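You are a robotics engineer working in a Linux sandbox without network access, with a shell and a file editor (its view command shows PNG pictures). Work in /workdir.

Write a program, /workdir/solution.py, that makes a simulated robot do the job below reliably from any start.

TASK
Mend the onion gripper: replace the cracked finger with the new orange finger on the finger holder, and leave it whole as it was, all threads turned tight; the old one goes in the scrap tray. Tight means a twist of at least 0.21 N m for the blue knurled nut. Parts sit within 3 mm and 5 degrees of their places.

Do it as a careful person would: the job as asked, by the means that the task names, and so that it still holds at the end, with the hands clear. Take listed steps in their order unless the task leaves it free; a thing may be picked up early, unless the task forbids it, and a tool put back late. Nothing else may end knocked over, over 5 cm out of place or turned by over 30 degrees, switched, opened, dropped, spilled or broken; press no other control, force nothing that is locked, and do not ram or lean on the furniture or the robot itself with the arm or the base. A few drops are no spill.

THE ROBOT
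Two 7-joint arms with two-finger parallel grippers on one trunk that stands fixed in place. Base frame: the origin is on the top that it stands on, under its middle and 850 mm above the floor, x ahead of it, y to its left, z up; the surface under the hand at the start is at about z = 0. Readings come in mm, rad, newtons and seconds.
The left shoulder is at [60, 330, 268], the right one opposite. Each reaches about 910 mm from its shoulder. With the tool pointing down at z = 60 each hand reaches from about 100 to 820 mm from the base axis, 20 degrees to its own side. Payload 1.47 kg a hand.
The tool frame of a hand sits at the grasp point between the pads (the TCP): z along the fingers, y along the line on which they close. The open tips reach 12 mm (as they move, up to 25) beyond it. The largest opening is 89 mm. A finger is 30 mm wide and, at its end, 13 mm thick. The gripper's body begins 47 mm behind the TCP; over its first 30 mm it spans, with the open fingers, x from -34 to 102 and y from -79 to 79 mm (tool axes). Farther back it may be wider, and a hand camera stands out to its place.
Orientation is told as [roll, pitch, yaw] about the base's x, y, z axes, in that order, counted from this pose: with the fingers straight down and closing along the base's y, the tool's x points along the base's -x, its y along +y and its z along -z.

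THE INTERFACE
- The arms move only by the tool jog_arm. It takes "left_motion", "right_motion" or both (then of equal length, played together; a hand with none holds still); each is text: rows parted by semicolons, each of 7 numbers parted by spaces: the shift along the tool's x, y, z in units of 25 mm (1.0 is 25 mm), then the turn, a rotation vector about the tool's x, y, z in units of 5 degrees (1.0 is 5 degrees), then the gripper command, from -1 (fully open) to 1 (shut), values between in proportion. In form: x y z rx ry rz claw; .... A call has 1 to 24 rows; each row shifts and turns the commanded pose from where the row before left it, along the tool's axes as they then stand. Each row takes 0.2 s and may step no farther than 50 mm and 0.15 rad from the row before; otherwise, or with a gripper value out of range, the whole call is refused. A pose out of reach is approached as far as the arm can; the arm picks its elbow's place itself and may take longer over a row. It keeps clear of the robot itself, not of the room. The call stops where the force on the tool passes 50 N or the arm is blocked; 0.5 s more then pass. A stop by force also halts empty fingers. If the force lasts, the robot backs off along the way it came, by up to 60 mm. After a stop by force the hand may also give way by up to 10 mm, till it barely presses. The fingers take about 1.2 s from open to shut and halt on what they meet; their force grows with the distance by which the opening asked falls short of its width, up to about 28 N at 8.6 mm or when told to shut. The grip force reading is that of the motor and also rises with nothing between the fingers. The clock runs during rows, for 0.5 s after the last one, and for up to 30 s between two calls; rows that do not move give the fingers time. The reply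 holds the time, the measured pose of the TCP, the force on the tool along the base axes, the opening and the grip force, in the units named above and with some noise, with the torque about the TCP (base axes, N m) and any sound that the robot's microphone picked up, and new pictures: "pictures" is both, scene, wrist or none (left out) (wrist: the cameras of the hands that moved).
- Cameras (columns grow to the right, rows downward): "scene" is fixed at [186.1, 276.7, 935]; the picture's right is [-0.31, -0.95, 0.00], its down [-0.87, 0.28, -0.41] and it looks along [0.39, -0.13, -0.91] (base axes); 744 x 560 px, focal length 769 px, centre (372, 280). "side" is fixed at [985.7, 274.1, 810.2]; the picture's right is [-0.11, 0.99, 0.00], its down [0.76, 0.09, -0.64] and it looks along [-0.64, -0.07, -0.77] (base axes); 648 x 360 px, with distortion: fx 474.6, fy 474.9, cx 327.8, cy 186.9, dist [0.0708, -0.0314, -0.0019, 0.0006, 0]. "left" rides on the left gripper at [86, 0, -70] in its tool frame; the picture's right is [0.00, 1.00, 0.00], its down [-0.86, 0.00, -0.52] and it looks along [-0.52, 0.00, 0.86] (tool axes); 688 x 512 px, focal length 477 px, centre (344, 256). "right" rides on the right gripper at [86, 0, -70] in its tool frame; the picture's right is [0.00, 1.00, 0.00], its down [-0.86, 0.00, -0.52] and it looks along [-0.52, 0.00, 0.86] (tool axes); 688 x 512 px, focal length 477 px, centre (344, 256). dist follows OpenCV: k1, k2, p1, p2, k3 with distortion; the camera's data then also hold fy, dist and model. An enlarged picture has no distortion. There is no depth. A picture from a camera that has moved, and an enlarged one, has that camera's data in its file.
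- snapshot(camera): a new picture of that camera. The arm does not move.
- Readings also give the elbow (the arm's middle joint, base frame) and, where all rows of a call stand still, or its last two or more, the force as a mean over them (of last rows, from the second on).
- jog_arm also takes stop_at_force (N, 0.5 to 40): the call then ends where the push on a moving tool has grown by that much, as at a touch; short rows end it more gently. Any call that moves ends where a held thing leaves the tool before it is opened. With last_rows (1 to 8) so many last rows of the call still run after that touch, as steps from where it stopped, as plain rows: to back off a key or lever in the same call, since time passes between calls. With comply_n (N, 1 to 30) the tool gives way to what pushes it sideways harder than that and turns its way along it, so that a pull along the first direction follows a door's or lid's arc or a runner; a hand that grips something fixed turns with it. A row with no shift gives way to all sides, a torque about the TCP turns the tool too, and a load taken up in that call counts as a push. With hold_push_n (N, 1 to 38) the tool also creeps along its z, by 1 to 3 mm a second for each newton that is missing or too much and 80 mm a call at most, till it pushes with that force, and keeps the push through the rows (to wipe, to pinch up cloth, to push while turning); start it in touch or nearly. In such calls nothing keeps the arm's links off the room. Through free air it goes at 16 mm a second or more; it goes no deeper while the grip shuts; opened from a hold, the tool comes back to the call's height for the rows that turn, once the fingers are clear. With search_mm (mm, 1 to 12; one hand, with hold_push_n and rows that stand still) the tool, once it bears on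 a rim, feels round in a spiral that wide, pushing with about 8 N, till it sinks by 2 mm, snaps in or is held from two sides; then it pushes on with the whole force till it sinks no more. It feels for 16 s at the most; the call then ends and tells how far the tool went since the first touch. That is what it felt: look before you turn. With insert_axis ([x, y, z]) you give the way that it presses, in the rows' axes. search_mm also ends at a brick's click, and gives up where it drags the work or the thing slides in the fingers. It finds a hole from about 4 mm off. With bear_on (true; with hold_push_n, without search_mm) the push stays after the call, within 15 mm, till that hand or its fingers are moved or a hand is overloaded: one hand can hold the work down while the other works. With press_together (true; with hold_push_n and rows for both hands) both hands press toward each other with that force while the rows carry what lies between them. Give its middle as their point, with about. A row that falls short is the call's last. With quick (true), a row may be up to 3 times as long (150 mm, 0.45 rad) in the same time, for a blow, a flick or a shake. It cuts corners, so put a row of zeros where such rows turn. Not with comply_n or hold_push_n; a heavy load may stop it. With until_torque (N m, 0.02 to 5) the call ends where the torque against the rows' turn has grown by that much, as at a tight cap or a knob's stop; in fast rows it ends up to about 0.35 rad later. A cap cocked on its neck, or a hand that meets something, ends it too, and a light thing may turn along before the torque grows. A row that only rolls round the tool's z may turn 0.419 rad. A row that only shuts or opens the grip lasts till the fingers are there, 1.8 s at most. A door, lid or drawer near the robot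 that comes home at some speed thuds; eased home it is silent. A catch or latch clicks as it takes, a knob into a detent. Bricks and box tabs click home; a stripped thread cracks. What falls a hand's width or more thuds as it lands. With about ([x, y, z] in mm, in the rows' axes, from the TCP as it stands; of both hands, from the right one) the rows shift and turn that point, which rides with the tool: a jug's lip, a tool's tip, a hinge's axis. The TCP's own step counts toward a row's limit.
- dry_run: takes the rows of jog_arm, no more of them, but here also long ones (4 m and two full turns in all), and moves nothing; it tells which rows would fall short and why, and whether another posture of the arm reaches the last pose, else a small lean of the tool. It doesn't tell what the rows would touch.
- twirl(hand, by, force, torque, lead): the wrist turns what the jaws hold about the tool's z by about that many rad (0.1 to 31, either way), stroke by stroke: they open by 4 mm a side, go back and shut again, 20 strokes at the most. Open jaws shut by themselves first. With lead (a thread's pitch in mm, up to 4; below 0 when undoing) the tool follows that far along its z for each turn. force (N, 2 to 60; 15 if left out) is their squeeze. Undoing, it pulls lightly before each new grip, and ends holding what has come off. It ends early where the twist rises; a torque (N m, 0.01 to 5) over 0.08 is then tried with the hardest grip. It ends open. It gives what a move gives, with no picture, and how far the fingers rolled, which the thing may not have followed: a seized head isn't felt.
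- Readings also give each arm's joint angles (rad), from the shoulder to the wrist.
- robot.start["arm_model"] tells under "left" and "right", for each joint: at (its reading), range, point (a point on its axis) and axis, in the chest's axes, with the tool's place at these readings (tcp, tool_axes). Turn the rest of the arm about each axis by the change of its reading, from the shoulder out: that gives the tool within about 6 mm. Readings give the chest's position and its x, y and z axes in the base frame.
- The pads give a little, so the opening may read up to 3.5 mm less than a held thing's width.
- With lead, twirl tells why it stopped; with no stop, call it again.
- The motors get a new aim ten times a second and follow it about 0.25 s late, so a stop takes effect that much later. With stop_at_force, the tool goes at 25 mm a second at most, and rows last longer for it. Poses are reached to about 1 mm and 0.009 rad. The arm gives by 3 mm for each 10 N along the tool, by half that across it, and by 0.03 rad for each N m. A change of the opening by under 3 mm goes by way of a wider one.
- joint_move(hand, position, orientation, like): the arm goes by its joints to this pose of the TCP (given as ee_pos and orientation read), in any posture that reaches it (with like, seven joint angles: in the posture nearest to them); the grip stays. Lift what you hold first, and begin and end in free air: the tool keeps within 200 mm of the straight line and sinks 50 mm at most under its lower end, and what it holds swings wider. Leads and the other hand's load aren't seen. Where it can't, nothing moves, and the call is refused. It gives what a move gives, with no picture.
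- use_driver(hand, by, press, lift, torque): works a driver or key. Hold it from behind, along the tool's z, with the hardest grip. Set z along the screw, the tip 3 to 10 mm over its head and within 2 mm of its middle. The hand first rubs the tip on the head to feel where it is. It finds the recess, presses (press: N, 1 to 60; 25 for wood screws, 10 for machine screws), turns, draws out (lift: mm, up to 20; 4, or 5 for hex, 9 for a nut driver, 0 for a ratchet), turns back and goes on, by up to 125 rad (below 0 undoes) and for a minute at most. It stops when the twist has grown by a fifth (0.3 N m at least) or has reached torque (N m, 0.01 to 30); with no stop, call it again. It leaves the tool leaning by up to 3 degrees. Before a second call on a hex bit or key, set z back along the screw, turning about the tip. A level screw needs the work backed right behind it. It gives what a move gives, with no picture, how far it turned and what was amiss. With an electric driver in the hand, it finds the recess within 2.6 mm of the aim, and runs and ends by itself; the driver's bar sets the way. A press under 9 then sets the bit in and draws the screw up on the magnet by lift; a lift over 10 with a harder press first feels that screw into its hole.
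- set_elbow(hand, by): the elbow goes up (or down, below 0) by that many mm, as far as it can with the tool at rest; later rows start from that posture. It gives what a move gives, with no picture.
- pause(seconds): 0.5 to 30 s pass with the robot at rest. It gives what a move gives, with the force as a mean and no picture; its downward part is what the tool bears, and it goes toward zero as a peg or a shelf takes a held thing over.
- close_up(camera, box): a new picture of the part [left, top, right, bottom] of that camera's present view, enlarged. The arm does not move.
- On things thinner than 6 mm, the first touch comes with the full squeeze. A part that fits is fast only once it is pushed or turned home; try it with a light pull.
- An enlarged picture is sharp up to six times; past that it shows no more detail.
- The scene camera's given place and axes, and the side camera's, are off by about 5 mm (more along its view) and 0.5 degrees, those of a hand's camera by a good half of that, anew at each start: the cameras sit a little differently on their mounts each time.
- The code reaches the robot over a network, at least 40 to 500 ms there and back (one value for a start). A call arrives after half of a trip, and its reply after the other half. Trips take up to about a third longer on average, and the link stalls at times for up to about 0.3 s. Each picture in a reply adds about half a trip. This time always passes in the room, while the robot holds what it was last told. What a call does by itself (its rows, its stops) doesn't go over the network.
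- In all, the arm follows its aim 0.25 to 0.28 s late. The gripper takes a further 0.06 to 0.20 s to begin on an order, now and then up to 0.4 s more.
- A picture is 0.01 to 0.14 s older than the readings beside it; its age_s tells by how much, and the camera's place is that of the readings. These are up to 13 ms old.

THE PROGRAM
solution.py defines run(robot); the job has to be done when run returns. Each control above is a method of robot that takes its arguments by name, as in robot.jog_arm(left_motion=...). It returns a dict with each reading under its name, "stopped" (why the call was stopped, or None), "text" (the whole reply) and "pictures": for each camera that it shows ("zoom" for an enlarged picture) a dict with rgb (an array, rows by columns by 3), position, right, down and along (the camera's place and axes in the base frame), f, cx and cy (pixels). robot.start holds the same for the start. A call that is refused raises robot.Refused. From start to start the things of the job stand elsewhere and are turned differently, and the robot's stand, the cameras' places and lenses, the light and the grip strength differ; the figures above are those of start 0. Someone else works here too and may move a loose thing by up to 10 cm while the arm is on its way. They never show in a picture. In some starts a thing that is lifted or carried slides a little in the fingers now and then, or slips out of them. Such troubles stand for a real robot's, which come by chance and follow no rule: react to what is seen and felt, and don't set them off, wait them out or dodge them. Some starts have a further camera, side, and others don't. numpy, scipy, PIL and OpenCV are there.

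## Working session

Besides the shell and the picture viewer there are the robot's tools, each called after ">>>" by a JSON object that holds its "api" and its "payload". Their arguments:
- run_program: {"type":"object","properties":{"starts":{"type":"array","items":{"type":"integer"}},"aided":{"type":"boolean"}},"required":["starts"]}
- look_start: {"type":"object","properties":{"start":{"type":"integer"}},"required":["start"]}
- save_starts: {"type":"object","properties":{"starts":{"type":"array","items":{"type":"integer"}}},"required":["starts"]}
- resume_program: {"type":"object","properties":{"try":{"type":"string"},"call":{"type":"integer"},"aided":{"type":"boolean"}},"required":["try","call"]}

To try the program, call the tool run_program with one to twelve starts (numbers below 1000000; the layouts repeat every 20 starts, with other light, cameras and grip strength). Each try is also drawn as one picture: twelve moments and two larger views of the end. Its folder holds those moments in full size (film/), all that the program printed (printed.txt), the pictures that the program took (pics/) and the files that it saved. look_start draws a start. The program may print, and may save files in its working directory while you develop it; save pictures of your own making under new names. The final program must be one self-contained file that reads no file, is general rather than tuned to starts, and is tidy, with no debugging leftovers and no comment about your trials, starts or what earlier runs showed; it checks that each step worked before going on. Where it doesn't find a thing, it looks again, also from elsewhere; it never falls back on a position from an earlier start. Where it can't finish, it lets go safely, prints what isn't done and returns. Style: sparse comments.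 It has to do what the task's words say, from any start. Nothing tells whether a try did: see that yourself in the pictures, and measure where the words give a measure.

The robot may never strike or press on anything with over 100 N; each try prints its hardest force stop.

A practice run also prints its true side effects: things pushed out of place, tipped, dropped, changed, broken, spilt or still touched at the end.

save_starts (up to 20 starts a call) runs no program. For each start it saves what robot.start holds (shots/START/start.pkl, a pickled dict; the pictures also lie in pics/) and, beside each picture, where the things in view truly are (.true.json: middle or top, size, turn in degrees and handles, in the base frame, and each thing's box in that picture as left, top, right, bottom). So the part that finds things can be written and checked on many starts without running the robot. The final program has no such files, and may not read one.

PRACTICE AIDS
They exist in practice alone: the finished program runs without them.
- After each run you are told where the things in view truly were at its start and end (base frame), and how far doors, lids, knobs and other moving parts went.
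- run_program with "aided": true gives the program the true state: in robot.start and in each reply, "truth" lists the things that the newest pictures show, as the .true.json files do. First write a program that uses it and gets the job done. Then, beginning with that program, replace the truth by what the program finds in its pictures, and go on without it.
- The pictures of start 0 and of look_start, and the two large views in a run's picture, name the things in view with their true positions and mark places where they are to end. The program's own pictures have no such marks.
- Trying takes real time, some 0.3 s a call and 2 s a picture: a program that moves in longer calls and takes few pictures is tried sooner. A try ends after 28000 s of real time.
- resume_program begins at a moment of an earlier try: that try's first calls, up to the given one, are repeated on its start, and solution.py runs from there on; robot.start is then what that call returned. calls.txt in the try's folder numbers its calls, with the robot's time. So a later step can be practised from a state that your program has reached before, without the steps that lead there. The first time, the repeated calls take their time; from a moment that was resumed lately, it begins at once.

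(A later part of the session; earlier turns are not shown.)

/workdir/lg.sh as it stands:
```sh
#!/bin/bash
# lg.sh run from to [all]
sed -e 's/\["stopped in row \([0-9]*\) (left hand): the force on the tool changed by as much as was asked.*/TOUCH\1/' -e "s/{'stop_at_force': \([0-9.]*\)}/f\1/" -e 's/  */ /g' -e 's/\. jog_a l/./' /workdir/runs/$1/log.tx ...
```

```bash
cd /workdir && n=$(grep -n "carry cracked" runs/041_start104/log.txt | head -1 | sed 's/.*#\([0-9]*\).*/\1/'); ./lg.sh 041_start104 $n 400 210 | grep -v "dry:" | head -150
```

```text
 229.7 #135 refit share 0.92 True onion gripper [500.5 370.6 0.0 y98 l0.0] err [ 0.1 -0.7 -0.5] true yaw -172.0 tilt 0
 229.7 #135 > carry cracked finger
 229.7 #135 > pick cracked finger
 229.7 #136 > locate onion gripper
 231.3 #137 . [500.6, 370.4, 235.2] [ 0.2 0.3 -86.3] F [-0.1, 0.7, -0.6] Tz 0.01 w 60.0 j6 1.1 j7 1.504 el 564 
 231.3 #138 refit share 0.84 True onion gripper [500.1 370.9 0.0 y98 l0.0] err [-0.3 -0.4 -0.5] true yaw -172.0 tilt 0
 233.2 #140 . [500.2, 370.8, 234.9] [ 0.2 0.3 -86.3] F [-1.1, 0.5, -0.5] Tz 0.0 w 41.6 j6 1.1 j7 1.503 el 562 
 234.5 #141 . [494.1, 404.5, 201.7] [ 0. 0. -82.1] F [-0.3, -0.6, -0.3] Tz 0.01 w 41.6 j6 1.0 j7 1.51 el 563 
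 235.9 #142 . f4.0 [495.0, 404.3, 186.1] [ 0. 0.1 -82.1] F [-0.4, -0.3, 0.4] Tz -0.02 w 41.6 j6 1.0 j7 1.52 el 563 
 235.9 #143 refit share 0.89 True onion gripper [500.7 371.1 0.0 y98 l0.0] err [ 0.3 -0.2 -0.5] true yaw -172.0 tilt 0
 238.5 #144 . f4.0 [495.6, 405.3, 154.8] [ 0. 0.1 -82.1] F [-0.2, 0.4, 0.1] Tz 0.0 w 41.6 j6 0.9 j7 1.539 el 563 
 239.9 #145 . f4.0 [496.0, 404.0, 140.5] [ 0. 0.1 -82.2] F [0.1, 0.3, -0.5] Tz -0.04 w 41.6 j6 0.8 j7 1.553 el 561 
 241.0 #146 . f4.0 [495.5, 404.9, 135.4] [ 0. 0.1 -82.2] F [-0.2, -0.3, 0.0] Tz 0.0 w 41.6 j6 0.8 j7 1.555 el 558 
 242.4 #147 . [495.6, 405.0, 135.3] [ 0. 0.1 -81.8] F [0.2, 0.1, 0.6] Tz -0.02 w 27.6 j6 0.8 j7 1.562 el 558 
 247.0 #148 . f12.0 [496.4, 405.0, 230.9] [ 0. 0.1 -81.8] F [-0.6, 0.3, -0.3] Tz 0.0 w 27.6 j6 1.1 j7 1.511 el 564 
 247.0 #148 > scrap
 247.0 #149 check_hold share 0.93 held [1.1 0.0 -27.7 y-90 l0.1] cracked finger [496.6 403.9 203.2 y-172 l0.2] err [-0.4 0. -0.8] true yaw -172.0 tilt 0
 247.0 #149 > locate scrap tray
 247.0 #150 FORCED DROP of cracked finger
 250.1 #151 . [495.8, 404.3, 266.4] [ 0. 0.1 -81.8] F [0.2, 0.8, -0.1] Tz 0.01 w 0.3 j6 1.2 j7 1.487 el 566 
 250.1 #151 PRINT Looking again: the cracked finger slipped out of the jaws. 
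 251.9 #152 . [495.8, 404.3, 266.3] [ 0. 0.1 -81.8] F [0.0, -0.9, -0.2] Tz 0.03 w 59.6 j6 1.2 j7 1.487 el 566 
 251.9 #152 > find cracked finger
 253.6 #153 . [516.3, 408.9, 201.2] [ -0.1 -0.2 -110.3] F [-0.6, -0.4, 0.8] Tz 0.04 w 59.6 j6 1.0 j7 1.047 el 558 
 257.0 #155 . [462.0, 389.4, 200.5] [ 0.2 -0.1 -21.7] F [-0.4, 0.0, -0.3] Tz -0.01 w 59.6 j6 1.0 j7 2.515 el 565 
 257.0 #156 measure share 0.00 False cracked finger [495.9 403.2 9.9 y-172 l84.0] err [106.6 -16.3 -13.5] true yaw -172.0 tilt 78
 258.6 #157 . [456.6, 420.1, 233.5] [ 0.1 -0.1 -17.5] F [0.3, -0.8, -0.8] Tz 0.02 w 59.6 j6 1.1 j7 2.506 el 563 
 262.1 #159 . [510.0, 442.2, 234.4] [ 0.3 -0.2 -106.1] F [-0.2, -1.1, 0.3] Tz 0.02 w 59.6 j6 1.1 j7 1.033 el 562 
 262.1 #160 refit share 0.77 True onion gripper [500.7 370.8 0.0 y98 l0.0] err [ 0.3 -0.5 -0.5] true yaw -172.0 tilt 0
 262.1 #160 measure share 0.77 False cracked finger [495.7 404.4 108.0 y-172 l0.0] err [101.7 16.4 56. ] true yaw -172.0 tilt 78
 262.1 #160 > search cracked finger
 264.2 #161 . [506.5, 432.1, 351.3] [ 0.4 -0.2 -82.1] F [0.3, 0.0, -0.4] Tz 0.01 w 59.6 j6 1.4 j7 1.457 el 564 
 264.2 #162 spot share 0.00 False cracked finger [498.7 372.3 9.9 y-172 l84.0] err [109.3 -47.2 -13.5] true yaw -172.0 tilt 78
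 294.1 #163 . [496.1, 273.5, 350.8] [-0.2 0. 98.1] F [0.4, -0.8, -0.5] Tz 0.01 w 59.6 j6 1.4 j7 -1.351 el 564 
 295.4 #164 . [495.5, 251.9, 350.9] [-0.2 -0.1 74.6] F [-0.1, 0.1, -0.4] Tz -0.02 w 59.6 j6 1.4 j7 -1.709 el 563 
 295.4 #165 spot share 1.00 False cracked finger [498.7 372.3 9.9 y-172 l84.0] err [109.3 -47.2 -13.5] true yaw -172.0 tilt 78
 320.5 #166 . [544.1, 221.0, 351.2] [ -0.1 0.1 -107.9] F [0.1, -0.5, 0.3] Tz 0.01 w 59.6 j6 1.5 j7 1.506 el 556 
 320.5 #167 spot share 0.00 False cracked finger [498.7 372.3 9.9 y-172 l84.0] err [109.3 -47.2 -13.5] true yaw -172.0 tilt 78
 348.3 #168 . [467.2, 80.4, 351.1] [-0.2 -0.1 74.2] F [0.6, 0.2, -0.3] Tz 0.01 w 59.6 j6 1.4 j7 -1.299 el 561 
 349.5 #169 . [459.3, 61.8, 350.2] [-0.3 0. 50.7] F [-0.4, -1.4, -1.0] Tz 0.03 w 59.6 j6 1.4 j7 -1.662 el 562 
 373.1 #171 . [406.1, 356.0, 200.4] [ 0. 0. 94.5] F [0.6, -0.5, 0.1] Tz 0.01 w 59.6 j6 1.0 j7 -1.66 el 557 
 379.1 #173 . [408.6, 435.0, 201.6] [ 0.3 -0.1 -103.8] F [0.6, 0.4, -0.3] Tz -0.03 w 59.6 j6 1.0 j7 0.831 el 556 
 379.1 #174 measure share 1.00 True cracked finger [425.5 391.5 26.6 y7 l77.9] err [ 0.5 -1.1 -0.1] true yaw -172.0 tilt 78
 379.1 #174 spot share 1.00 True cracked finger [425.5 391.5 26.6 y7 l77.9] err [ 0.5 -1.1 -0.1] true yaw -172.0 tilt 78
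 379.1 #174 > pick cracked finger
 381.7 #178 . [408.7, 435.0, 201.6] [ 0.3 -0.1 -103.3] F [0.1, 0.4, -1.3] Tz -0.02 w 20.9 j6 1.0 j7 0.838 el 559 
 385.5 #179 . [389.2, 387.5, 201.8] [-0.5 -7.2 8.6] F [0.5, -0.9, -0.3] Tz 0.01 w 20.9 j6 1.1 j7 2.553 el 496 
 390.9 #180 . f4.0 [388.9, 385.8, 87.0] [-0.5 -7.2 8.5] F [-0.3, 0.2, 0.2] Tz 0.0 w 20.9 j6 0.7 j7 2.499 el 530 
 390.9 #181 refit share 0.99 True cracked finger [425.5 391.8 26.6 y6 l77.9] err [ 0.6 -0.8 -0.1] true yaw -172.0 tilt 78
 393.4 #182 . f4.0 [392.8, 387.1, 56.8] [-0.5 -7.2 8. ] F [-0.8, -0.5, 0.1] Tz -0.02 w 20.9 j6 0.5 j7 2.48 el 545 
 394.9 #183 . f4.0 [394.3, 386.7, 40.8] [-0.5 -7.2 8. ] F [-0.7, 0.1, 0.3] Tz 0.0 w 20.9 j6 0.4 j7 2.496 el 548 
 395.9 #184 . f4.0 [394.3, 387.2, 37.8] [-0.4 -7.3 8. ] F [0.4, 0.2, -0.2] Tz 0.01 w 20.9 j6 0.4 j7 2.498 el 548 
 397.1 #185 . [394.5, 387.2, 37.2] [-0.4 -7.3 8. ] F [0.1, 0.6, -0.2] Tz 0.01 w 13.8 j6 0.4 j7 2.499 el 549 
 400.1 #186 . f12 [388.1, 386.5, 91.8] [-0.4 -7.2 8. ] F [0.1, 0.2, 0.2] Tz 0.01 w 13.8 j6 0.7 j7 2.487 el 529 
 400.1 #186 > set_aside
 400.1 #187 check_hold share 0.91 held [27.8 -0.4 -15.3 y-177 l92.0] cracked finger [417.4 390.1 80.1 y2 l84.8] err [-2.2 -0.4 2.2] true yaw -175.0 tilt 78
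 406.5 #192 . [489.2, 326.7, 204.9] [ -0.3 -8. -30.2] F [0.1, -0.1, -0.5] Tz 0.0 w 13.8 j6 1.0 j7 2.201 el 548 
 410.8 #193 . [642.4, 239.4, 204.0] [ 0. -8.2 -87.6] F [0.1, -0.6, -0.4] Tz 0.01 w 13.8 j6 1.2 j7 2.044 el 481 
 410.8 #194 check_hold share 0.89 held [28.0 -0.2 -14.7 y-175 l90.9] cracked finger [643.4 209.6 193.4 y-88 l82.7] err [0. 3.3 2.4] true yaw 92.0 tilt 77
 416.4 #195 . f4.0 [642.3, 237.1, 87.5] [ 0. -8.2 -87.6] F [-0.2, -0.5, -1.5] Tz -0.01 w 13.8 j6 1.0 j7 2.103 el 450 
 418.9 #196 . f4.0 [642.4, 237.4, 43.4] [ 0. -8.2 -87.6] F [-0.2, 0.1, 0.0] Tz -0.02 w 13.8 j6 0.9 j7 2.124 el 432 
 420.8 #197 . f2.5 [642.3, 237.5, 37.5] [ 0. -8.1 -87.6] F [0.5, -0.3, 0.8] Tz -0.01 w 13.8 j6 0.9 j7 2.126 el 425 TOUCH6
 422.1 #198 . [642.3, 237.5, 37.5] [ 0. -8.1 -87.6] F [0.0, 0.0, -0.6] Tz 0.03 w 27.3 j6 0.9 j7 2.126 el 425 
 423.9 #199 . f12.0 [642.3, 238.1, 62.2] [ 0. -8.1 -87.6] F [-1.1, 0.2, -0.4] Tz 0.03 w 27.3 j6 0.9 j7 2.108 el 440 
 423.9 #199 > find cracked finger
 425.9 #200 . [650.9, 277.7, 202.7] [ -0.2 0. -95.2] F [1.1, 0.3, 0.3] Tz 0.04 w 27.3 j6 1.3 j7 1.909 el 482 
 429.3 #202 . [684.1, 231.7, 199.2] [ 0.1 -0.1 170.9] F [0.8, 0.3, 0.1] Tz 0.0 w 27.3 j6 1.5 j7 0.405 el 430 
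 429.3 #203 measure share 0.73 True cracked finger [643.5 210.0 14.8 y-164 l88.4] err [ 0.3 -0. 1.9] true yaw 92.0 tilt 87
 429.3 #203 > pick cracked finger
 431.1 #205 . [684.0, 231.8, 199.2] [ 0.1 -0.1 171. ] F [-0.5, 0.3, 0.0] Tz 0.04 w 33.6 j6 1.5 j7 0.408 el 430 
 434.5 #206 . [651.1, 164.0, 207.2] [ -6.9 30.1 -91.6] F [0.2, 0.6, 0.7] Tz 0.01 w 33.6 j6 1.9 j7 2.166 el 397 
 435.8 #207 . set_e l {'hand': 'left', 'by': 300} [651.0, 163.7, 206.9] [ -7. 30.1 -91.8] F [-0.3, -1.5, -0.3] Tz -0.01 w 33.6 j6 1.9 j7 2.162 el 400 ['left hand out of reach, approached as far as the arm can: 
 441.2 #208 . f4.0 [654.4, 163.8, 86.9] [ -7. 30.2 -91.8] F [0.5, 0.3, 0.3] Tz 0.02 w 33.6 j6 1.7 j7 2.29 el 377 
 442.3 #209 . f4.0 [655.4, 163.8, 77.0] [ -7.1 30.2 -91.8] F [0.6, -0.9, -0.1] Tz -0.01 w 33.6 j6 1.7 j7 2.302 el 370 
 442.3 #210 refit share 0.99 True cracked finger [642.9 210.3 14.8 y-164 l88.4] err [-0.4 0.2 1.9] true yaw 92.0 tilt 87
 444.8 #211 . f4.0 [646.7, 180.7, 51.2] [ -7.1 30.3 -91.9] F [1.2, 0.1, 0.4] Tz 0.04 w 33.6 j6 1.6 j7 2.342 el 379 
 446.2 #212 . f4.0 [645.9, 188.2, 39.1] [ -7.1 30.3 -91.9] F [-1.7, -0.4, 0.4] Tz 0.0 w 33.6 j6 1.6 j7 2.351 el 376 
 447.2 #213 . f4.0 [646.0, 190.5, 35.1] [ -7.1 30.3 -91.8] F [0.0, -0.2, -0.4] Tz 0.01 w 33.6 j6 1.6 j7 2.353 el 373 
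 448.6 #214 . [645.9, 190.4, 35.0] [ -7.2 30.3 -91.9] F [-0.6, -0.3, 0.1] Tz -0.01 w 19.9 j6 1.6 j7 2.353 el 373 
 451.7 #215 . f12 [652.3, 165.4, 83.1] [ -7.2 30.2 -91.8] F [-1.2, -0.2, -1.3] Tz 0.02 w 19.9 j6 1.7 j7 2.299 el 380 
 451.7 #215 > scrap
 451.7 #216 check_hold share 0.91 held [-8.8 0.1 -26.1 y-0 l58.1] cracked finger [649.7 186.1 65.1 y-165 l88.5] err [0.6 0.1 2.3] true yaw 23.0 tilt 88
 451.7 #216 > locate scrap tray
 457.4 #217 . [601.2, 119.5, 270.0] [ -4.4 17.9 -96.4] F [0.6, -0.4, -0.2] Tz 0.01 w 19.9 j6 1.7 j7 2.147 el 476 
 460.0 #218 . [531.5, 54.6, 295.7] [ -0.1 -0.1 -104.5] F [0.3, -0.4, 0.0] Tz 0.0 w 19.9 j6 1.4 j7 2.019 el 532 
 460.0 #219 refit share 0.98 True scrap tray [531.8 55.4 0.0 y72 l0.0] err [ 0.8 -1.6 -0. ] true yaw 72.0 tilt 0
 465.9 #221 . [540.3, 85.1, 252.6] [ 0. 0. 71.9] F [0.1, -0.2, 0.4] Tz 0.01 w 19.9 j6 1.4 j7 -0.948 el 488 
 471.4 #222 . f4.0 [539.8, 86.0, 135.2] [ 0. 0. 72.] F [-0.7, 0.6, 0.1] Tz 0.01 w 19.9 j6 1.2 j7 -0.857 el 455 
 471.4 #223 refit share 0.96 True scrap tray [531.9 57.0 0.0 y72 l0.0] err [ 0.9 0. -0. ] true yaw 72.0 tilt 0
 474.3 #224 . f4.0 [540.3, 86.8, 87.0] [ 0. 0. 72.] F [-0.3, 0.4, -0.8] Tz 0.03 w 19.9 j6 1.1 j7 -0.826 el 441 
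 475.9 #225 . f2.5 [541.6, 86.3, 83.2] [ 0. 0.1 72. ] F [-0.3, -0.5, 0.4] Tz 0.0 w 19.9 j6 1.1 j7 -0.826 el 441 TOUCH5
 478.5 #226 . f12.0 [540.7, 87.7, 122.9] [ 0. 0. 72.1] F [0.0, -0.3, -0.1] Tz 0.02 w 19.9 j6 1.2 j7 -0.86 el 458 
 478.5 #227 check_hold share 0.87 held [-9.3 -0.1 -25.3 y0 l59.6] cracked finger [538.0 78.8 97.6 y72 l59.6] err [-0.5 -2.4 3.4] true yaw -108.0 tilt 57
 478.5 #227 > locate scrap tray
 483.2 #228 . [532.5, 58.5, 295.7] [ 0.1 -0.1 69. ] F [0.1, -0.2, -0.7] Tz 0.0 w 19.9 j6 1.5 j7 -0.983 el 492 
 483.2 #229 refit share 0.98 True scrap tray [531.8 57.0 0.0 y72 l0.0] err [ 0.8 0. -0. ] true yaw 72.0 tilt 0
 485.6 #231 . [541.1, 89.3, 248.2] [ 0.2 -0.2 72.1] F [1.0, 0.3, 0.0] Tz -0.01 w 19.9 j6 1.4 j7 -0.958 el 489 
 491.1 #232 . f4.0 [541.1, 88.6, 131.2] [ 0.2 -0.2 72. ] F [0.3, 0.0, 0.0] Tz 0.0 w 19.9 j6 1.2 j7 -0.866 el 457 
 491.1 #233 refit share 0.89 True scrap tray [531.9 57.0 0.0 y72 l0.0] err [ 0.9 -0. -0. ] true yaw 72.0 tilt 0
 493.9 #234 . f4.0 [540.1, 89.2, 84.7] [ 0.2 -0.2 72.1] F [0.4, 0.4, 0.7] Tz -0.02 w 19.9 j6 1.1 j7 -0.834 el 444 
 495.2 #235 . f2.5 [540.5, 89.5, 83.6] [ 0.2 -0.2 72.1] F [-0.6, -0.1, 0.3] Tz -0.04 w 19.9 j6 1.1 j7 -0.834 el 441 TOUCH3
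 497.8 #236 . f12.0 [540.8, 88.9, 122.8] [ 0.2 -0.2 72.1] F [0.6, 0.7, -0.2] Tz 0.02 w 19.9 j6 1.2 j7 -0.867 el 460 
 497.8 #237 check_hold share 0.89 held [-9.6 0.1 -26.0 y0 l58.7] cracked finger [537.7 79.9 96.8 y72 l58.4] err [-0.7 -3. 3. ] true yaw -107.0 tilt 57
 497.8 #237 > locate scrap tray
 502.5 #238 . [532.4, 58.2, 295.3] [ 0. -0.1 69. ] F [0.2, 0.8, -0.1] Tz 0.02 w 19.9 j6 1.5 j7 -0.99 el 494 
 502.5 #239 refit share 0.95 True scrap tray [531.9 57.0 0.0 y72 l0.0] err [ 0.9 -0. -0. ] true yaw 72.0 tilt 0
 505.0 #241 . [542.1, 88.1, 248.9] [ 0.3 -0.2 72.1] F [-0.5, -0.5, -0.1] Tz -0.03 w 19.9 j6 1.4 j7 -0.967 el 489 
 510.5 #242 . f4.0 [540.7, 88.5, 132.5] [ 0.3 -0.2 72.1] F [0.2, 0.5, -0.9] Tz -0.02 w 19.9 j6 1.2 j7 -0.876 el 461 
 510.5 #243 refit share 0.89 True scrap tray [531.7 57.1 0.0 y72 l0.0] err [ 0.7 0.1 -0. ] true yaw 72.0 tilt 0
 513.4 #244 . f4.0 [540.8, 87.9, 85.6] [ 0.3 -0.1 72.1] F [0.0, 0.5, -0.1] Tz -0.02 w 19.9 j6 1.1 j7 -0.843 el 449 
 514.8 #245 . f2.5 [541.3, 88.7, 83.4] [ 0.2 -0.1 72.1] F [0.1, 0.8, 0.3] Tz 0.01 w 19.9 j6 1.1 j7 -0.843 el 447 TOUCH4
 517.4 #246 . f12.0 [541.0, 87.4, 123.1] [ 0.2 -0.1 72.1] F [-0.1, 0.6, 0.6] Tz 0.0 w 19.9 j6 1.2 j7 -0.876 el 459 
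 517.4 #247 check_hold share 0.87 held [-9.4 0.2 -25.7 y-0 l59.2] cracked finger [537.9 78.6 97.4 y72 l59.1] err [-0.6 -2.5 3. ] true yaw -107.0 tilt 57
 517.4 #247 > locate scrap tray
 522.1 #248 . [530.5, 58.1, 295.6] [ 0.1 -0.1 69. ] F [0.6, 0.6, -0.1] Tz -0.01 w 19.9 j6 1.5 j7 -0.995 el 497 
 522.1 #249 refit share 0.95 True scrap tray [531.9 57.1 0.0 y72 l0.0] err [ 0.9 0.1 -0. ] true yaw 72.0 tilt 0
 524.5 #251 . [540.0, 89.2, 250.8] [ 0.2 -0.2 72.4] F [0.3, 0.2, -0.1] Tz -0.01 w 19.9 j6 1.4 j7 -0.97 el 496 
 530.1 #252 . f4.0 [541.2, 88.0, 132.4] [ 0.2 -0.2 72.3] F [0.1, 0.1, 0.5] Tz -0.02 w 19.9 j6 1.2 j7 -0.885 el 468 
 530.1 #253 refit share 0.96 True scrap tray [531.7 56.8 0.0 y72 l0.0] err [ 0.7 -0.2 -0. ] true yaw 72.0 tilt 0
 533.2 #254 . f4.0 [541.4, 88.1, 90.1] [ 0.2 -0.1 72.3] F [-0.3, -0.9, 0.6] Tz 0.0 w 19.9 j6 1.1 j7 -0.848 el 453 TOUCH10
 535.6 #255 . f12.0 [541.0, 89.1, 130.4] [ 0.1 -0.2 72.3] F [-0.2, 0.2, -0.5] Tz 0.01 w 19.9 j6 1.2 j7 -0.883 el 465 
 535.6 #255 PRINT Stopped: the cracked finger could not be laid in the tray. Not done: scrap the cracked finger, fit the new finger, put the cover back, screw the nut on, tighten the nut. Traceback (most recent
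 535.6 #255 > give_up
 535.6 #255 > set_aside
 535.6 #256 check_hold share 0.84 held [-7.6 -0.1 -26.9 y-0 l58.3] cracked finger [538.7 82.0 103.5 y72 l58.0] err [-0.5 -2.9 5.6] true yaw -107.0 tilt 52
 541.9 #259 . [609.4, 173.5, 252.9] [ 0.1 16.5 77.4] F [-0.5, 0.2, -0.3] Tz 0.0 w 19.9 j6 1.4 j7 -1.169 el 456 
 543.7 #260 . [646.6, 221.5, 252.6] [ 0. 25.6 80.5] F [0.0, -0.2, -0.2] Tz 0.03 w 19.9 j6 1.4 j7 -1.272 el 430 
 545.4 #261 . set_e l {'hand': 'left', 'by': 300} [646.7, 221.5, 252.7] [ 0. 25.6 80.4] F [-0.6, -0.3, -0.2] Tz -0.02 w 19.9 j6 1.3 j7 -1.707 el 504 ['left hand out of reach, approached as far as the arm can: r
 545.4 #262 check_hold share 0.81 held [-8.9 -0.0 -27.4 y-0 l55.0] cracked finger [643.4 201.9 231.9 y80 l80.6] err [ 0.1 -1.2 3.6] true yaw -99.0 tilt 78
 551.1 #263 . f4.0 [646.2, 222.6, 134.0] [ 0.1 25.6 80.4] F [-0.1, 0.4, -0.4] Tz -0.01 w 19.9 j6 1.1 j7 -1.792 el 481 
 555.0 #264 . f4.0 [646.3, 225.4, 56.4] [ 0.1 25.6 80.4] F [-0.8, 0.5, -0.2] Tz -0.01 w 19.9 j6 0.9 j7 -1.841 el 456 
 556.2 #265 . f2.5 [646.8, 224.1, 54.4] [ 0.1 25.7 80.4] F [-0.3, -0.4, 0.9] Tz -0.01 w 19.9 j6 0.9 j7 -1.841 el 456 TOUCH3
 558.9 #266 . f12.0 [647.3, 224.3, 95.3] [ 0. 25.6 80.4] F [0.3, 0.7, -0.2] Tz -0.04 w 19.9 j6 1.0 j7 -1.817 el 470 
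 558.9 #267 check_hold share 0.95 held [-7.7 -0.1 -30.3 y0 l52.9] cracked finger [644.0 204.5 71.3 y80 l78.6] err [-0.2 -1.4 1.9] true yaw -99.0 tilt 75
 565.2 #270 . [560.3, 177.7, 224.9] [ -0.1 27.6 132.4] F [-0.3, -0.3, 0.6] Tz -0.01 w 19.9 j6 0.6 j7 -0.993 el 563 
 569.0 #271 . [421.8, 102.0, 225.3] [ 0.1 31.2 -144. ] F [0.0, -0.9, -0.6] Tz -0.02 w 19.9 j6 0.9 j7 1.012 el 476 
 570.7 #272 . set_e l {'hand': 'left', 'by': 300} [421.8, 101.8, 225.3] [ 0. 31.1 -144.2] F [0.5, -0.9, -0.3] Tz -0.04 w 19.9 j6 0.9 j7 1.632 el 562 ['left hand out of reach, approached as far as the arm can: r
 570.7 #273 check_hold share 0.94 held [-5.9 0.1 -31.6 y-0 l48.6] cracked finger [439.2 114.2 201.2 y-144 l79.7] err [0.7 0.6 1.5] true yaw 36.0 tilt 76
 576.4 #274 . f4.0 [423.2, 102.5, 105.1] [ 0. 31.1 -144.2] F [-0.5, -0.3, 0.1] Tz 0.01 w 19.9 j6 0.8 j7 2.082 el 558 
 578.8 #275 . f4.0 [423.9, 103.1, 60.6] [ 0. 31.1 -144.2] F [0.5, -0.3, -0.6] Tz 0.01 w 19.9 j6 0.8 j7 2.269 el 546 
 581.2 #276 . f2.5 [423.8, 103.9, 51.7] [ -0.1 31.4 -144.2] F [-0.7, 0.3, 1.7] Tz -0.02 w 19.9 j6 0.8 j7 2.304 el 540 TOUCH9
 582.7 #277 . [423.3, 103.9, 51.5] [ 0.2 30.9 -144.1] F [-0.3, 0.3, 0.1] Tz 0.0 w 34.1 j6 0.8 j7 2.3 el 538 
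 584.4 #278 . f12.0 [422.8, 104.2, 75.9] [ 0.2 30.9 -144.1] F [0.1, -0.2, 0.4] Tz 0.0 w 34.1 j6 0.8 j7 2.203 el 552 
 585.4 #279 . [422.9, 104.2, 75.8] [ 0.2 30.9 -144.1] F [-1.0, -0.9, 0.0] Tz 0.02 w 48.2 j6 0.8 j7 2.204 el 552 
 587.0 #280 . [422.1, 103.4, 205.1] [ 0.3 30.9 -144.1] F [0.0, 0.0, 0.1] Tz 0.03 w 48.2 j6 0.9 j7 1.679 el 562 
 587.9 #281 . set_e l {'hand': 'left', 'by': 300} [422.2, 103.4, 204.7] [ 0.2 30.9 -144.1] F [0.0, -0.5, -0.5] Tz -0.02 w 48.2 j6 0.9 j7 1.681 el 562 ['left hand out of reach, approached as far as the arm can: 
 589.3 #282 . [422.2, 103.4, 204.7] [ 0.2 30.9 -144.1] F [0.2, -0.3, 0.2] Tz -0.02 w 88.4 j6 0.9 j7 1.681 el 562 
 591.5 #283 . [477.2, 174.9, 352.0] [ 0. -0.2 -115.6] F [-0.1, -0.2, 0.6] Tz 0.01 w 88.4 j6 1.4 j7 1.433 el 565 
 591.5 #284 TRUTH [('onion gripper', [503.0, 354.0, 77.0], -172.0, 0), ('orange finger', [505.0, 337.0, 76.0], -172.0, 0), ('orange finger', [534.0, 376.0, 76.0], -82.0, 0), ('orange finger', [467.0, 366.0, 76.
 597.1 #285 . [382.1, 49.1, 350.6] [-0.2 0. 64.3] F [0.0, 0.8, 0.0] Tz -0.01 w 88.4 j6 1.4 j7 -1.361 el 565 
```

```bash
cd /workdir && ./lg.sh 041_start309 244 257 210 | grep -v "dry:"; echo; ./lg.sh 041_start100 215 229 210 | grep -v "dry:"; echo; ./lg.sh 041_start103 248 262 210 | grep -v "dry:"
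```

```text
 440.5 #244 . f4.0 [623.3, 256.2, 82.7] [ 0.1 0. 164.1] F [-0.4, 0.9, 0.8] Tz 0.01 w 43.8 j6 0.8 j7 -0.141 el 502 
 441.4 #245 . f4.0 [623.4, 255.1, 77.5] [ 0.1 0. 164.1] F [-1.1, -0.4, -0.4] Tz 0.02 w 43.8 j6 0.8 j7 -0.14 el 500 
 441.4 #246 refit share 0.97 True nut [624.1 254.7 0.0 y-16 l0.0] err [ 0.1 0.7 -0. ] true yaw 84.0 tilt 0
 443.9 #247 . f4.0 [624.1, 255.7, 48.0] [ 0.1 0. 164.1] F [0.1, -1.2, 0.3] Tz 0.0 w 43.8 j6 0.8 j7 -0.14 el 489 
 445.4 #248 . f4.0 [624.5, 254.5, 33.1] [ 0.1 0. 164.1] F [0.4, 0.3, -0.5] Tz 0.0 w 43.8 j6 0.7 j7 -0.138 el 483 
 446.4 #249 . f4.0 [623.7, 254.3, 27.3] [ 0.1 0. 164.1] F [0.0, -0.1, -0.2] Tz -0.04 w 43.8 j6 0.7 j7 -0.136 el 481 
 447.9 #250 . [624.0, 254.2, 27.5] [ 0.1 0.1 164.1] F [-0.5, 0.2, 0.8] Tz 0.0 w 29.6 j6 0.7 j7 -0.136 el 481 
 451.0 #251 . f12 [624.0, 254.2, 82.9] [ 0.1 0.1 164.1] F [0.9, -0.3, 0.9] Tz -0.01 w 29.6 j6 0.8 j7 -0.138 el 501 
 451.0 #251 > screw_on
 451.0 #251 > fit_in
 451.0 #251 > line_up
 451.0 #252 check_hold share 0.80 held [0.1 -0.6 -27.8 y180 l0.2] nut [624.1 254.7 55.1 y-16 l0.0] err [0.1 0.7 0.1] true yaw 84.0 tilt 0
 451.0 #253 > locate onion gripper
 451.0 #254 FORCED DROP of nut
 456.1 #255 . [622.5, 254.2, 193.4] [ 0.1 0.1 164.1] F [0.0, 0.0, 0.5] Tz 0.0 w 0.1 j6 1.1 j7 -0.14 el 527 ['heard: thud']
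 456.1 #255 PRINT Looking again: the nut slipped out of the jaws. 
 458.0 #256 . [622.5, 254.2, 193.3] [ 0.1 0.1 164.1] F [0.2, 0.1, 0.4] Tz -0.03 w 59.5 j6 1.1 j7 -0.14 el 527 
 458.0 #256 > find nut
 459.3 #257 . [663.2, 249.5, 200.1] [ -0.2 -0.2 172.4] F [0.4, -0.2, 0.2] Tz 0.03 w 59.5 j6 1.2 j7 0.003 el 497 

 460.2 #216 . [544.0, 383.4, 230.9] [ -0.3 -0.1 -112.3] F [0.4, 1.1, -0.6] Tz -0.01 w 41.7 j6 1.1 j7 1.056 el 558 
 461.7 #217 . [552.6, 414.9, 200.6] [ 0. 0.1 -108.9] F [0.8, 0.2, -0.2] Tz 0.03 w 41.7 j6 1.0 j7 1.035 el 551 
 463.4 #218 . f4.0 [553.8, 414.1, 184.3] [ 0. 0.1 -108.9] F [-0.1, 0.5, 0.5] Tz 0.02 w 41.7 j6 1.0 j7 1.031 el 549 
 463.4 #219 refit share 0.87 True onion gripper [542.2 383.6 0.0 y71 l0.0] err [-0.5 1.1 -0.5] true yaw 161.0 tilt 0
 466.8 #220 . f4.0 [553.9, 414.6, 154.0] [ 0. 0.1 -108.9] F [-0.5, -0.4, -0.9] Tz -0.02 w 41.7 j6 0.9 j7 1.018 el 547 
 468.5 #221 . f4.0 [554.2, 417.1, 140.4] [ 0.1 0.1 -108.9] F [0.7, 0.3, 0.0] Tz 0.01 w 41.7 j6 0.9 j7 1.005 el 544 
 469.9 #222 . f4.0 [552.7, 414.9, 134.7] [ 0.1 0.1 -108.9] F [0.2, -0.1, -0.4] Tz 0.01 w 41.7 j6 0.9 j7 0.993 el 544 
 471.6 #223 . [552.8, 415.0, 134.7] [ 0.1 0.1 -108.9] F [-0.1, -0.8, -0.6] Tz 0.03 w 28.0 j6 0.9 j7 0.993 el 544 
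 476.5 #224 . f12.0 [551.3, 415.9, 231.0] [ 0.1 0.2 -108.9] F [0.3, 0.4, -0.3] Tz 0.0 w 28.0 j6 1.1 j7 1.038 el 557 
 476.5 #224 > scrap
 476.5 #225 check_hold share 0.95 held [0.2 -0.3 -27.1 y-90 l0.2] cracked finger [551.0 415.9 203.9 y161 l0.3] err [ 0. 0. -0.1] true yaw 161.0 tilt 0
 476.5 #225 > locate scrap tray
 476.5 #226 FORCED DROP of cracked finger
 482.0 #227 . [556.2, 377.9, 285.1] [ 0.2 0.1 -112.8] F [-0.4, 0.4, 0.1] Tz 0.02 w 0.0 j6 1.3 j7 1.059 el 558 ['heard: thud, thud']
 482.0 #227 PRINT Looking again: the cracked finger slipped out of the jaws. 
 483.9 #228 . [556.2, 377.9, 285.0] [ 0.2 0.1 -112.8] F [0.6, -0.1, -0.2] Tz 0.0 w 59.8 j6 1.3 j7 1.059 el 558 
 483.9 #228 > find cracked finger
 486.8 #229 . [586.1, 349.6, 200.1] [ -0.1 -0.1 -178.1] F [-1.0, -0.5, 0.3] Tz -0.01 w 59.8 j6 1.1 j7 -0.045 el 544 

 430.8 #248 refit share 1.00 True nut [613.0 223.2 0.1 y-42 l0.4] err [-0. 0.1 0.1] true yaw -17.0 tilt 0
 433.4 #249 . f4.0 [614.2, 224.3, 47.3] [ -0.1 -0.6 138.4] F [-0.3, 0.1, -0.3] Tz 0.0 w 44.0 j6 0.8 j7 -0.452 el 490 
 434.9 #250 . f4.0 [613.4, 224.3, 33.2] [ -0.1 -0.6 138.4] F [-0.1, 0.3, 0.9] Tz 0.0 w 44.0 j6 0.7 j7 -0.447 el 487 
 435.9 #251 . f4.0 [612.7, 222.4, 27.6] [ -0.1 -0.6 138.4] F [-0.5, 0.3, -0.3] Tz 0.03 w 44.0 j6 0.7 j7 -0.442 el 482 
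 437.4 #252 . [612.8, 222.5, 27.8] [ -0.1 -0.5 138.4] F [0.1, 0.5, 0.3] Tz 0.03 w 29.7 j6 0.7 j7 -0.442 el 482 
 440.5 #253 . f12 [612.6, 222.2, 81.5] [ -0.1 -0.5 138.4] F [0.0, 0.6, -0.6] Tz -0.02 w 29.7 j6 0.8 j7 -0.457 el 505 
 440.5 #253 > screw_on
 440.5 #253 > fit_in
 440.5 #253 > line_up
 440.5 #254 check_hold share 0.81 held [0.1 -1.2 -27.3 y180 l0.1] nut [613.2 223.3 54.2 y-42 l0.4] err [0.2 1.3 0.2] true yaw -17.0 tilt 1
 440.5 #255 > locate onion gripper
 445.9 #256 . [592.9, 273.1, 234.2] [ -0.2 -0.3 -177.7] F [-0.4, 0.9, 1.1] Tz 0.0 w 0.0 j6 1.2 j7 0.161 el 544 ['heard: thud', 'stopped in row 21 (left hand): the held thing left the tool; cp is now the measure
 445.9 #256 PRINT Looking again: the nut slipped out of the jaws. 
 447.8 #257 . [592.7, 272.0, 233.6] [ -0.1 -0.4 -177.8] F [0.4, -0.1, -0.1] Tz 0.01 w 60.1 j6 1.2 j7 0.161 el 544 
 447.8 #257 > find nut
 449.1 #258 . [632.4, 269.1, 200.6] [ 0.1 0. 174.1] F [-0.5, -0.2, 0.0] Tz -0.02 w 60.1 j6 1.1 j7 0.026 el 520 
 452.6 #260 . [587.9, 233.8, 200.3] [-0.1 -0.1 79.4] F [0.2, 0.3, -0.1] Tz 0.01 w 60.1 j6 1.1 j7 -1.511 el 541 
 452.6 #261 measure share 0.00 False nut [592.6 274.3 0.0 y2 l0.0] err [-59.4 134.3 0. ] true yaw -5.0 tilt 180
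 452.6 #261 > search nut
 459.0 #262 . [608.5, 356.5, 342.8] [ 0.1 -0.1 -99.5] F [-1.0, 0.7, -0.4] Tz 0.02 w 60.1 j6 1.5 j7 1.344 el 536 
```

```bash
cd /workdir && for f in runs/0[2-4]*/log.txt; do awk -v f=$f '/FORCED/{forced=NR} /slipped out/ && /PRINT/{ if (!(forced && NR-forced<4)) print f, prev2 "\n   " prev "\n   " $0 } {prev2=prev; prev=$0}' $f; done | cut -c1-200 | sed 's/  */ /g' | head -120; echo; grep -c "slipped" runs/027*/printed.txt runs/038*/printed.txt
```

```text
runs/022_start104/log.txt 159.4 #92 check_hold share 0.89 held [0.0 -0.4 -26.4 y118 l0.0] nut [632.4 379.8 175.3 y52 l0.2] err [-0.6 -0.2 0.3] true yaw 151.0 tilt 0
 161.9 #93 . jog_a l {'stop_at_force': 4.0} [633.0, 380.4, 169.6] [ -0.1 0.1 -66.4] F [-0.6, 0.4, -0.4] Tz 0.03 w 0.0 j6 1.1 j7 1.913 el 518 ['heard: thud, thud', 'stopped in row 9 (left han
 161.9 #93 PRINT Looking again: the nut slipped out of the jaws. 
runs/023_start114/log.txt 401.9 #221 . jog_a l [297.2, 85.9, 31.1] [ 0.6 0.4 -90.5] F [-0.6, 0.6, 0.7] Tz -0.05 w 35.9 j6 0.6 j7 1.772 el 529 
 404.4 #222 . jog_a l {'stop_at_force': 12} [295.7, 87.4, 63.3] [ 0.6 0.4 -90.5] F [0.3, -0.5, 0.0] Tz -0.01 w 0.0 j6 0.7 j7 1.799 el 531 ['stopped in row 10 (left hand): the held thing lef
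 404.4 #222 PRINT Looking again: the cover slipped out of the jaws. 
runs/025_start124/log.txt 173.2 #89 check_hold share 0.85 held [-0.3 -0.2 -27.9 y117 l0.1] nut [499.7 371.2 157.3 y98 l0.1] err [-0.3 0.2 0.3] true yaw -164.0 tilt 0
 177.8 #91 . jog_a l [559.8, 258.7, 203.6] [ -0.1 0. -87.4] F [0.2, -0.9, 0.3] Tz 0.0 w 0.0 j6 1.1 j7 1.773 el 552 ['heard: thud', 'stopped in row 17 (left hand): the held thing left the t
 177.8 #91 PRINT Looking again: the nut slipped out of the jaws. 
runs/032_start142/log.txt 583.1 #330 > locate onion gripper
 586.1 #331 . jog_a l [543.2, -18.0, 149.4] [-1. 0.8 -1.1] F [0.4, -0.3, 0.5] Tz 0.0 w 0.0 j6 1.1 j7 -2.862 el 479 ['stopped in row 9 (left hand): the held thing left the tool; cp is now 
 586.1 #331 PRINT Looking again: the cover slipped out of the jaws. 
runs/035_start16/log.txt 651.0 #321 check_hold share 0.89 held [-0.9 -0.6 -33.2 y80 l22.2] nut [576.0 239.9 50.9 y180 l0.0] err [-0. 0.9 -0.1] true yaw -108.0 tilt 0
 656.9 #323 . jog_a l [582.0, 222.0, 205.5] [ -0.4 -22.3 165.8] F [0.4, 1.2, 1.2] Tz 0.04 w 0.0 j6 1.7 j7 -0.255 el 470 ['heard: thud', 'stopped in row 23 (left hand): the held thing left the
 656.9 #323 PRINT Looking again: the nut slipped out of the jaws. 
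runs/035_start5/log.txt 243.2 #135 . jog_a l [502.2, 290.3, 30.8] [ -0.4 40. -143.7] F [-4.3, 0.0, 4.6] Tz 0.1 w 29.4 j6 0.4 j7 2.491 el 535 
 245.9 #136 . jog_a l {'stop_at_force': 12} [485.9, 274.8, 62.9] [ -0.1 40. -143.8] F [0.5, -0.7, 0.1] Tz -0.02 w 0.0 j6 0.5 j7 2.337 el 554 ['stopped in row 11 (left hand): the held thing
 245.9 #136 PRINT Looking again: the nut slipped out of the jaws. 
runs/035_start7/log.txt 224.5 #119 check_hold share 0.80 held [5.3 -0.1 -31.4 y-11 l25.0] nut [512.4 238.9 50.0 y-148 l0.0] err [-0.6 -0.1 -0. ] true yaw 135.0 tilt 0
 230.1 #121 . jog_a l [527.4, 227.2, 205.1] [ -0.2 25.1 163.2] F [-0.3, -0.3, 0.2] Tz -0.01 w 0.0 j6 0.4 j7 -0.154 el 567 ['heard: thud', 'stopped in row 22 (left hand): the held thing left 
 230.1 #121 PRINT Looking again: the nut slipped out of the jaws. 
runs/036_start14/log.txt 325.0 #172 . jog_a l [375.6, 514.9, 30.1] [ -0.1 0.1 127. ] F [-0.6, -0.1, 0.0] Tz -0.02 w 29.1 j6 0.4 j7 -1.471 el 557 
 328.1 #173 . jog_a l {'stop_at_force': 12} [375.8, 514.7, 80.8] [ -0.2 0.1 127. ] F [1.1, 0.0, 0.0] Tz -0.03 w 0.0 j6 0.6 j7 -1.443 el 564 ['stopped in row 12 (left hand): the held thing le
 328.1 #173 PRINT Looking again: the nut slipped out of the jaws. 
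runs/036_start14/log.txt 430.4 #222 . jog_a l {'stop_at_force': 12} [294.2, 380.1, 82.5] [ -0.1 0.1 -162.1] F [0.2, 0.0, -0.3] Tz 0.03 w 29.0 j6 0.7 j7 -0.127 el 537 
 433.8 #224 . jog_a l [294.3, 379.7, 177.3] [ -0.1 0.1 -162.1] F [0.5, 0.9, 0.2] Tz 0.0 w 0.0 j6 1.1 j7 -0.127 el 496 ['heard: thud', 'stopped in row 12 (left hand): the held thing left th
 433.8 #224 PRINT Looking again: the nut slipped out of the jaws. 
runs/036_start14/log.txt 811.8 #389 . jog_a l {'stop_at_force': 12} [393.0, 512.8, 82.5] [-0.1 -0.4 82.7] F [1.1, 0.8, -0.1] Tz -0.01 w 28.8 j6 0.6 j7 -2.22 el 565 
 815.9 #391 . jog_a l [382.0, 507.6, 202.8] [-0.1 -0.4 97.1] F [0.3, 0.6, 0.2] Tz 0.02 w 0.2 j6 1.0 j7 -2.117 el 561 ['heard: thud', 'stopped in row 17 (left hand): the held thing left the too
 815.9 #391 PRINT Looking again: the nut slipped out of the jaws. 
runs/036_start5/log.txt 215.5 #87 dry: left hand would fall short: row 6, 7 (row 6: the arm is stretched; short by 30.0 mm and 0.279 rad; no clear posture reaches the last pose from here; i
 220.2 #91 . jog_a l [496.2, 244.5, 202.0] [-2. 0.9 63.5] F [0.2, -1.2, 0.1] Tz 0.02 w 0.1 j6 1.0 j7 -1.787 el 563 ['heard: thud', 'stopped in row 14 (left hand): the held thing left the to
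 220.2 #91 PRINT Looking again: the new finger slipped out of the jaws. 
runs/036_start5/log.txt 393.7 #163 dry: left hand would fall short: row 7, 8 (row 7: the arm is stretched; short by 28.0 mm and 0.314 rad; no clear posture reaches the last pose from here; i
 397.1 #167 . jog_a l [652.7, 254.2, 140.1] [ 6. -0.7 13.9] F [-0.1, 0.2, 0.5] Tz -0.03 w 0.0 j6 1.6 j7 -2.135 el 371 ['stopped in row 7 (left hand): the held thing left the tool; cp is now 
 397.1 #167 PRINT Looking again: the new finger slipped out of the jaws. 
runs/036_start7/log.txt 672.6 #300 check_hold share 0.55 held [-0.6 0.7 -25.4 y-100 l0.1] nut [588.5 194.1 173.1 y26 l0.1] err [ 0.5 -0.9 2.1] true yaw -159.0 tilt 26
 675.4 #301 . jog_a l {'stop_at_force': 4.0} [588.6, 194.4, 163.3] [ -0.1 -0.1 126.1] F [0.6, -0.6, 0.1] Tz 0.01 w 0.0 j6 1.0 j7 -0.616 el 530 ['heard: thud', 'stopped in row 9 (left hand): t
 675.4 #301 PRINT Looking again: the nut slipped out of the jaws. 
runs/036_start8/log.txt 248.6 #91 . jog_a l [455.1, 217.4, 32.8] [ 5.5 45.5 -145.5] F [0.4, 0.7, 1.1] Tz 0.01 w 28.3 j6 0.5 j7 2.777 el 543 
 251.8 #92 . jog_a l {'stop_at_force': 12} [428.3, 205.1, 65.7] [ 5.5 45.5 -145.5] F [0.3, 0.3, 1.0] Tz 0.03 w 0.0 j6 0.7 j7 2.609 el 562 ['stopped in row 13 (left hand): the held thing le
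 251.8 #92 PRINT Looking again: the new finger slipped out of the jaws. 
runs/036_start8/log.txt 320.0 #115 . jog_a l {'stop_at_force': 12} [401.0, 189.8, 67.9] [ 12.1 52.1 -139.9] F [0.9, 0.1, -0.5] Tz -0.02 w 28.9 j6 0.8 j7 2.829 el 560 
 324.8 #117 . jog_a l [402.2, 189.8, 244.0] [ 12.2 52.1 -139.9] F [-0.9, 0.3, 0.0] Tz -0.03 w 0.0 j6 1.3 j7 2.182 el 531 ['heard: thud, thud', 'stopped in row 20 (left hand): the held thing
 324.8 #117 PRINT Looking again: the new finger slipped out of the jaws. 
runs/037_start211/log.txt 438.1 #215 . jog_a l [637.1, 279.6, 31.5] [ 1.4 1. -116. ] F [-0.4, 0.3, 0.3] Tz -0.03 w 35.9 j6 0.7 j7 1.333 el 478 
 441.6 #216 . jog_a l {'stop_at_force': 12} [636.1, 279.6, 85.9] [ 1.4 1. -116. ] F [0.5, -0.9, 0.4] Tz 0.0 w 8.9 j6 0.8 j7 1.311 el 496 
 441.6 #216 PRINT Looking again: the cover slipped out of the jaws. 
runs/037_start223/log.txt 208.0 #124 check_hold share 0.85 held [0.9 -0.7 -30.5 y180 l0.6] cover [547.9 376.1 168.5 y95 l0.6] err [-1.1 -0.8 -1. ] true yaw -175.0 tilt 0
 211.1 #126 . jog_a l [571.8, 290.0, 205.8] [ -0.1 -0.1 -94.5] F [0.1, -0.3, -0.2] Tz 0.01 w 0.1 j6 1.1 j7 1.688 el 547 ['stopped in row 12 (left hand): the held thing left the tool; cp is n
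 211.1 #126 PRINT Looking again: the cover slipped out of the jaws. 
runs/039_start3/log.txt 922.8 #377 . jog_a l [563.3, 272.7, 201.8] [-0.1 0.1 89.8] F [-0.3, 0.0, -0.2] Tz 0.0 w 30.1 j6 1.1 j7 -1.44 el 551 
 925.4 #378 . jog_a l {'stop_at_force': 4.0} [562.8, 274.4, 166.8] [-0.1 0.1 89.8] F [0.3, 0.8, -1.2] Tz 0.0 w 0.2 j6 1.0 j7 -1.438 el 545 ['heard: thud', 'stopped in row 9 (left hand): the he
 925.4 #378 PRINT Looking again: the nut slipped out of the jaws. 
runs/041_start103/log.txt 440.5 #255 > locate onion gripper
 445.9 #256 . jog_a l [592.9, 273.1, 234.2] [ -0.2 -0.3 -177.7] F [-0.4, 0.9, 1.1] Tz 0.0 w 0.0 j6 1.2 j7 0.161 el 544 ['heard: thud', 'stopped in row 21 (left hand): the held thing lef
 445.9 #256 PRINT Looking again: the nut slipped out of the jaws. 

runs/027_start200/printed.txt:0
runs/027_start201/printed.txt:0
runs/027_start202/printed.txt:0
runs/027_start203/printed.txt:1
runs/027_start204/printed.txt:0
runs/027_start205/printed.txt:0
runs/027_start206/printed.txt:1
runs/027_start207/printed.txt:0
runs/027_start208/printed.txt:0
runs/027_start209/printed.txt:0
runs/038_start300/printed.txt:0
runs/038_start301/printed.txt:0
runs/038_start302/printed.txt:0
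runs/038_start303/printed.txt:0
runs/038_start304/printed.txt:0
runs/038_start305/printed.txt:0
runs/038_start306/printed.txt:0
runs/038_start307/printed.txt:0
runs/038_start308/printed.txt:0
runs/038_start309/printed.txt:2
```

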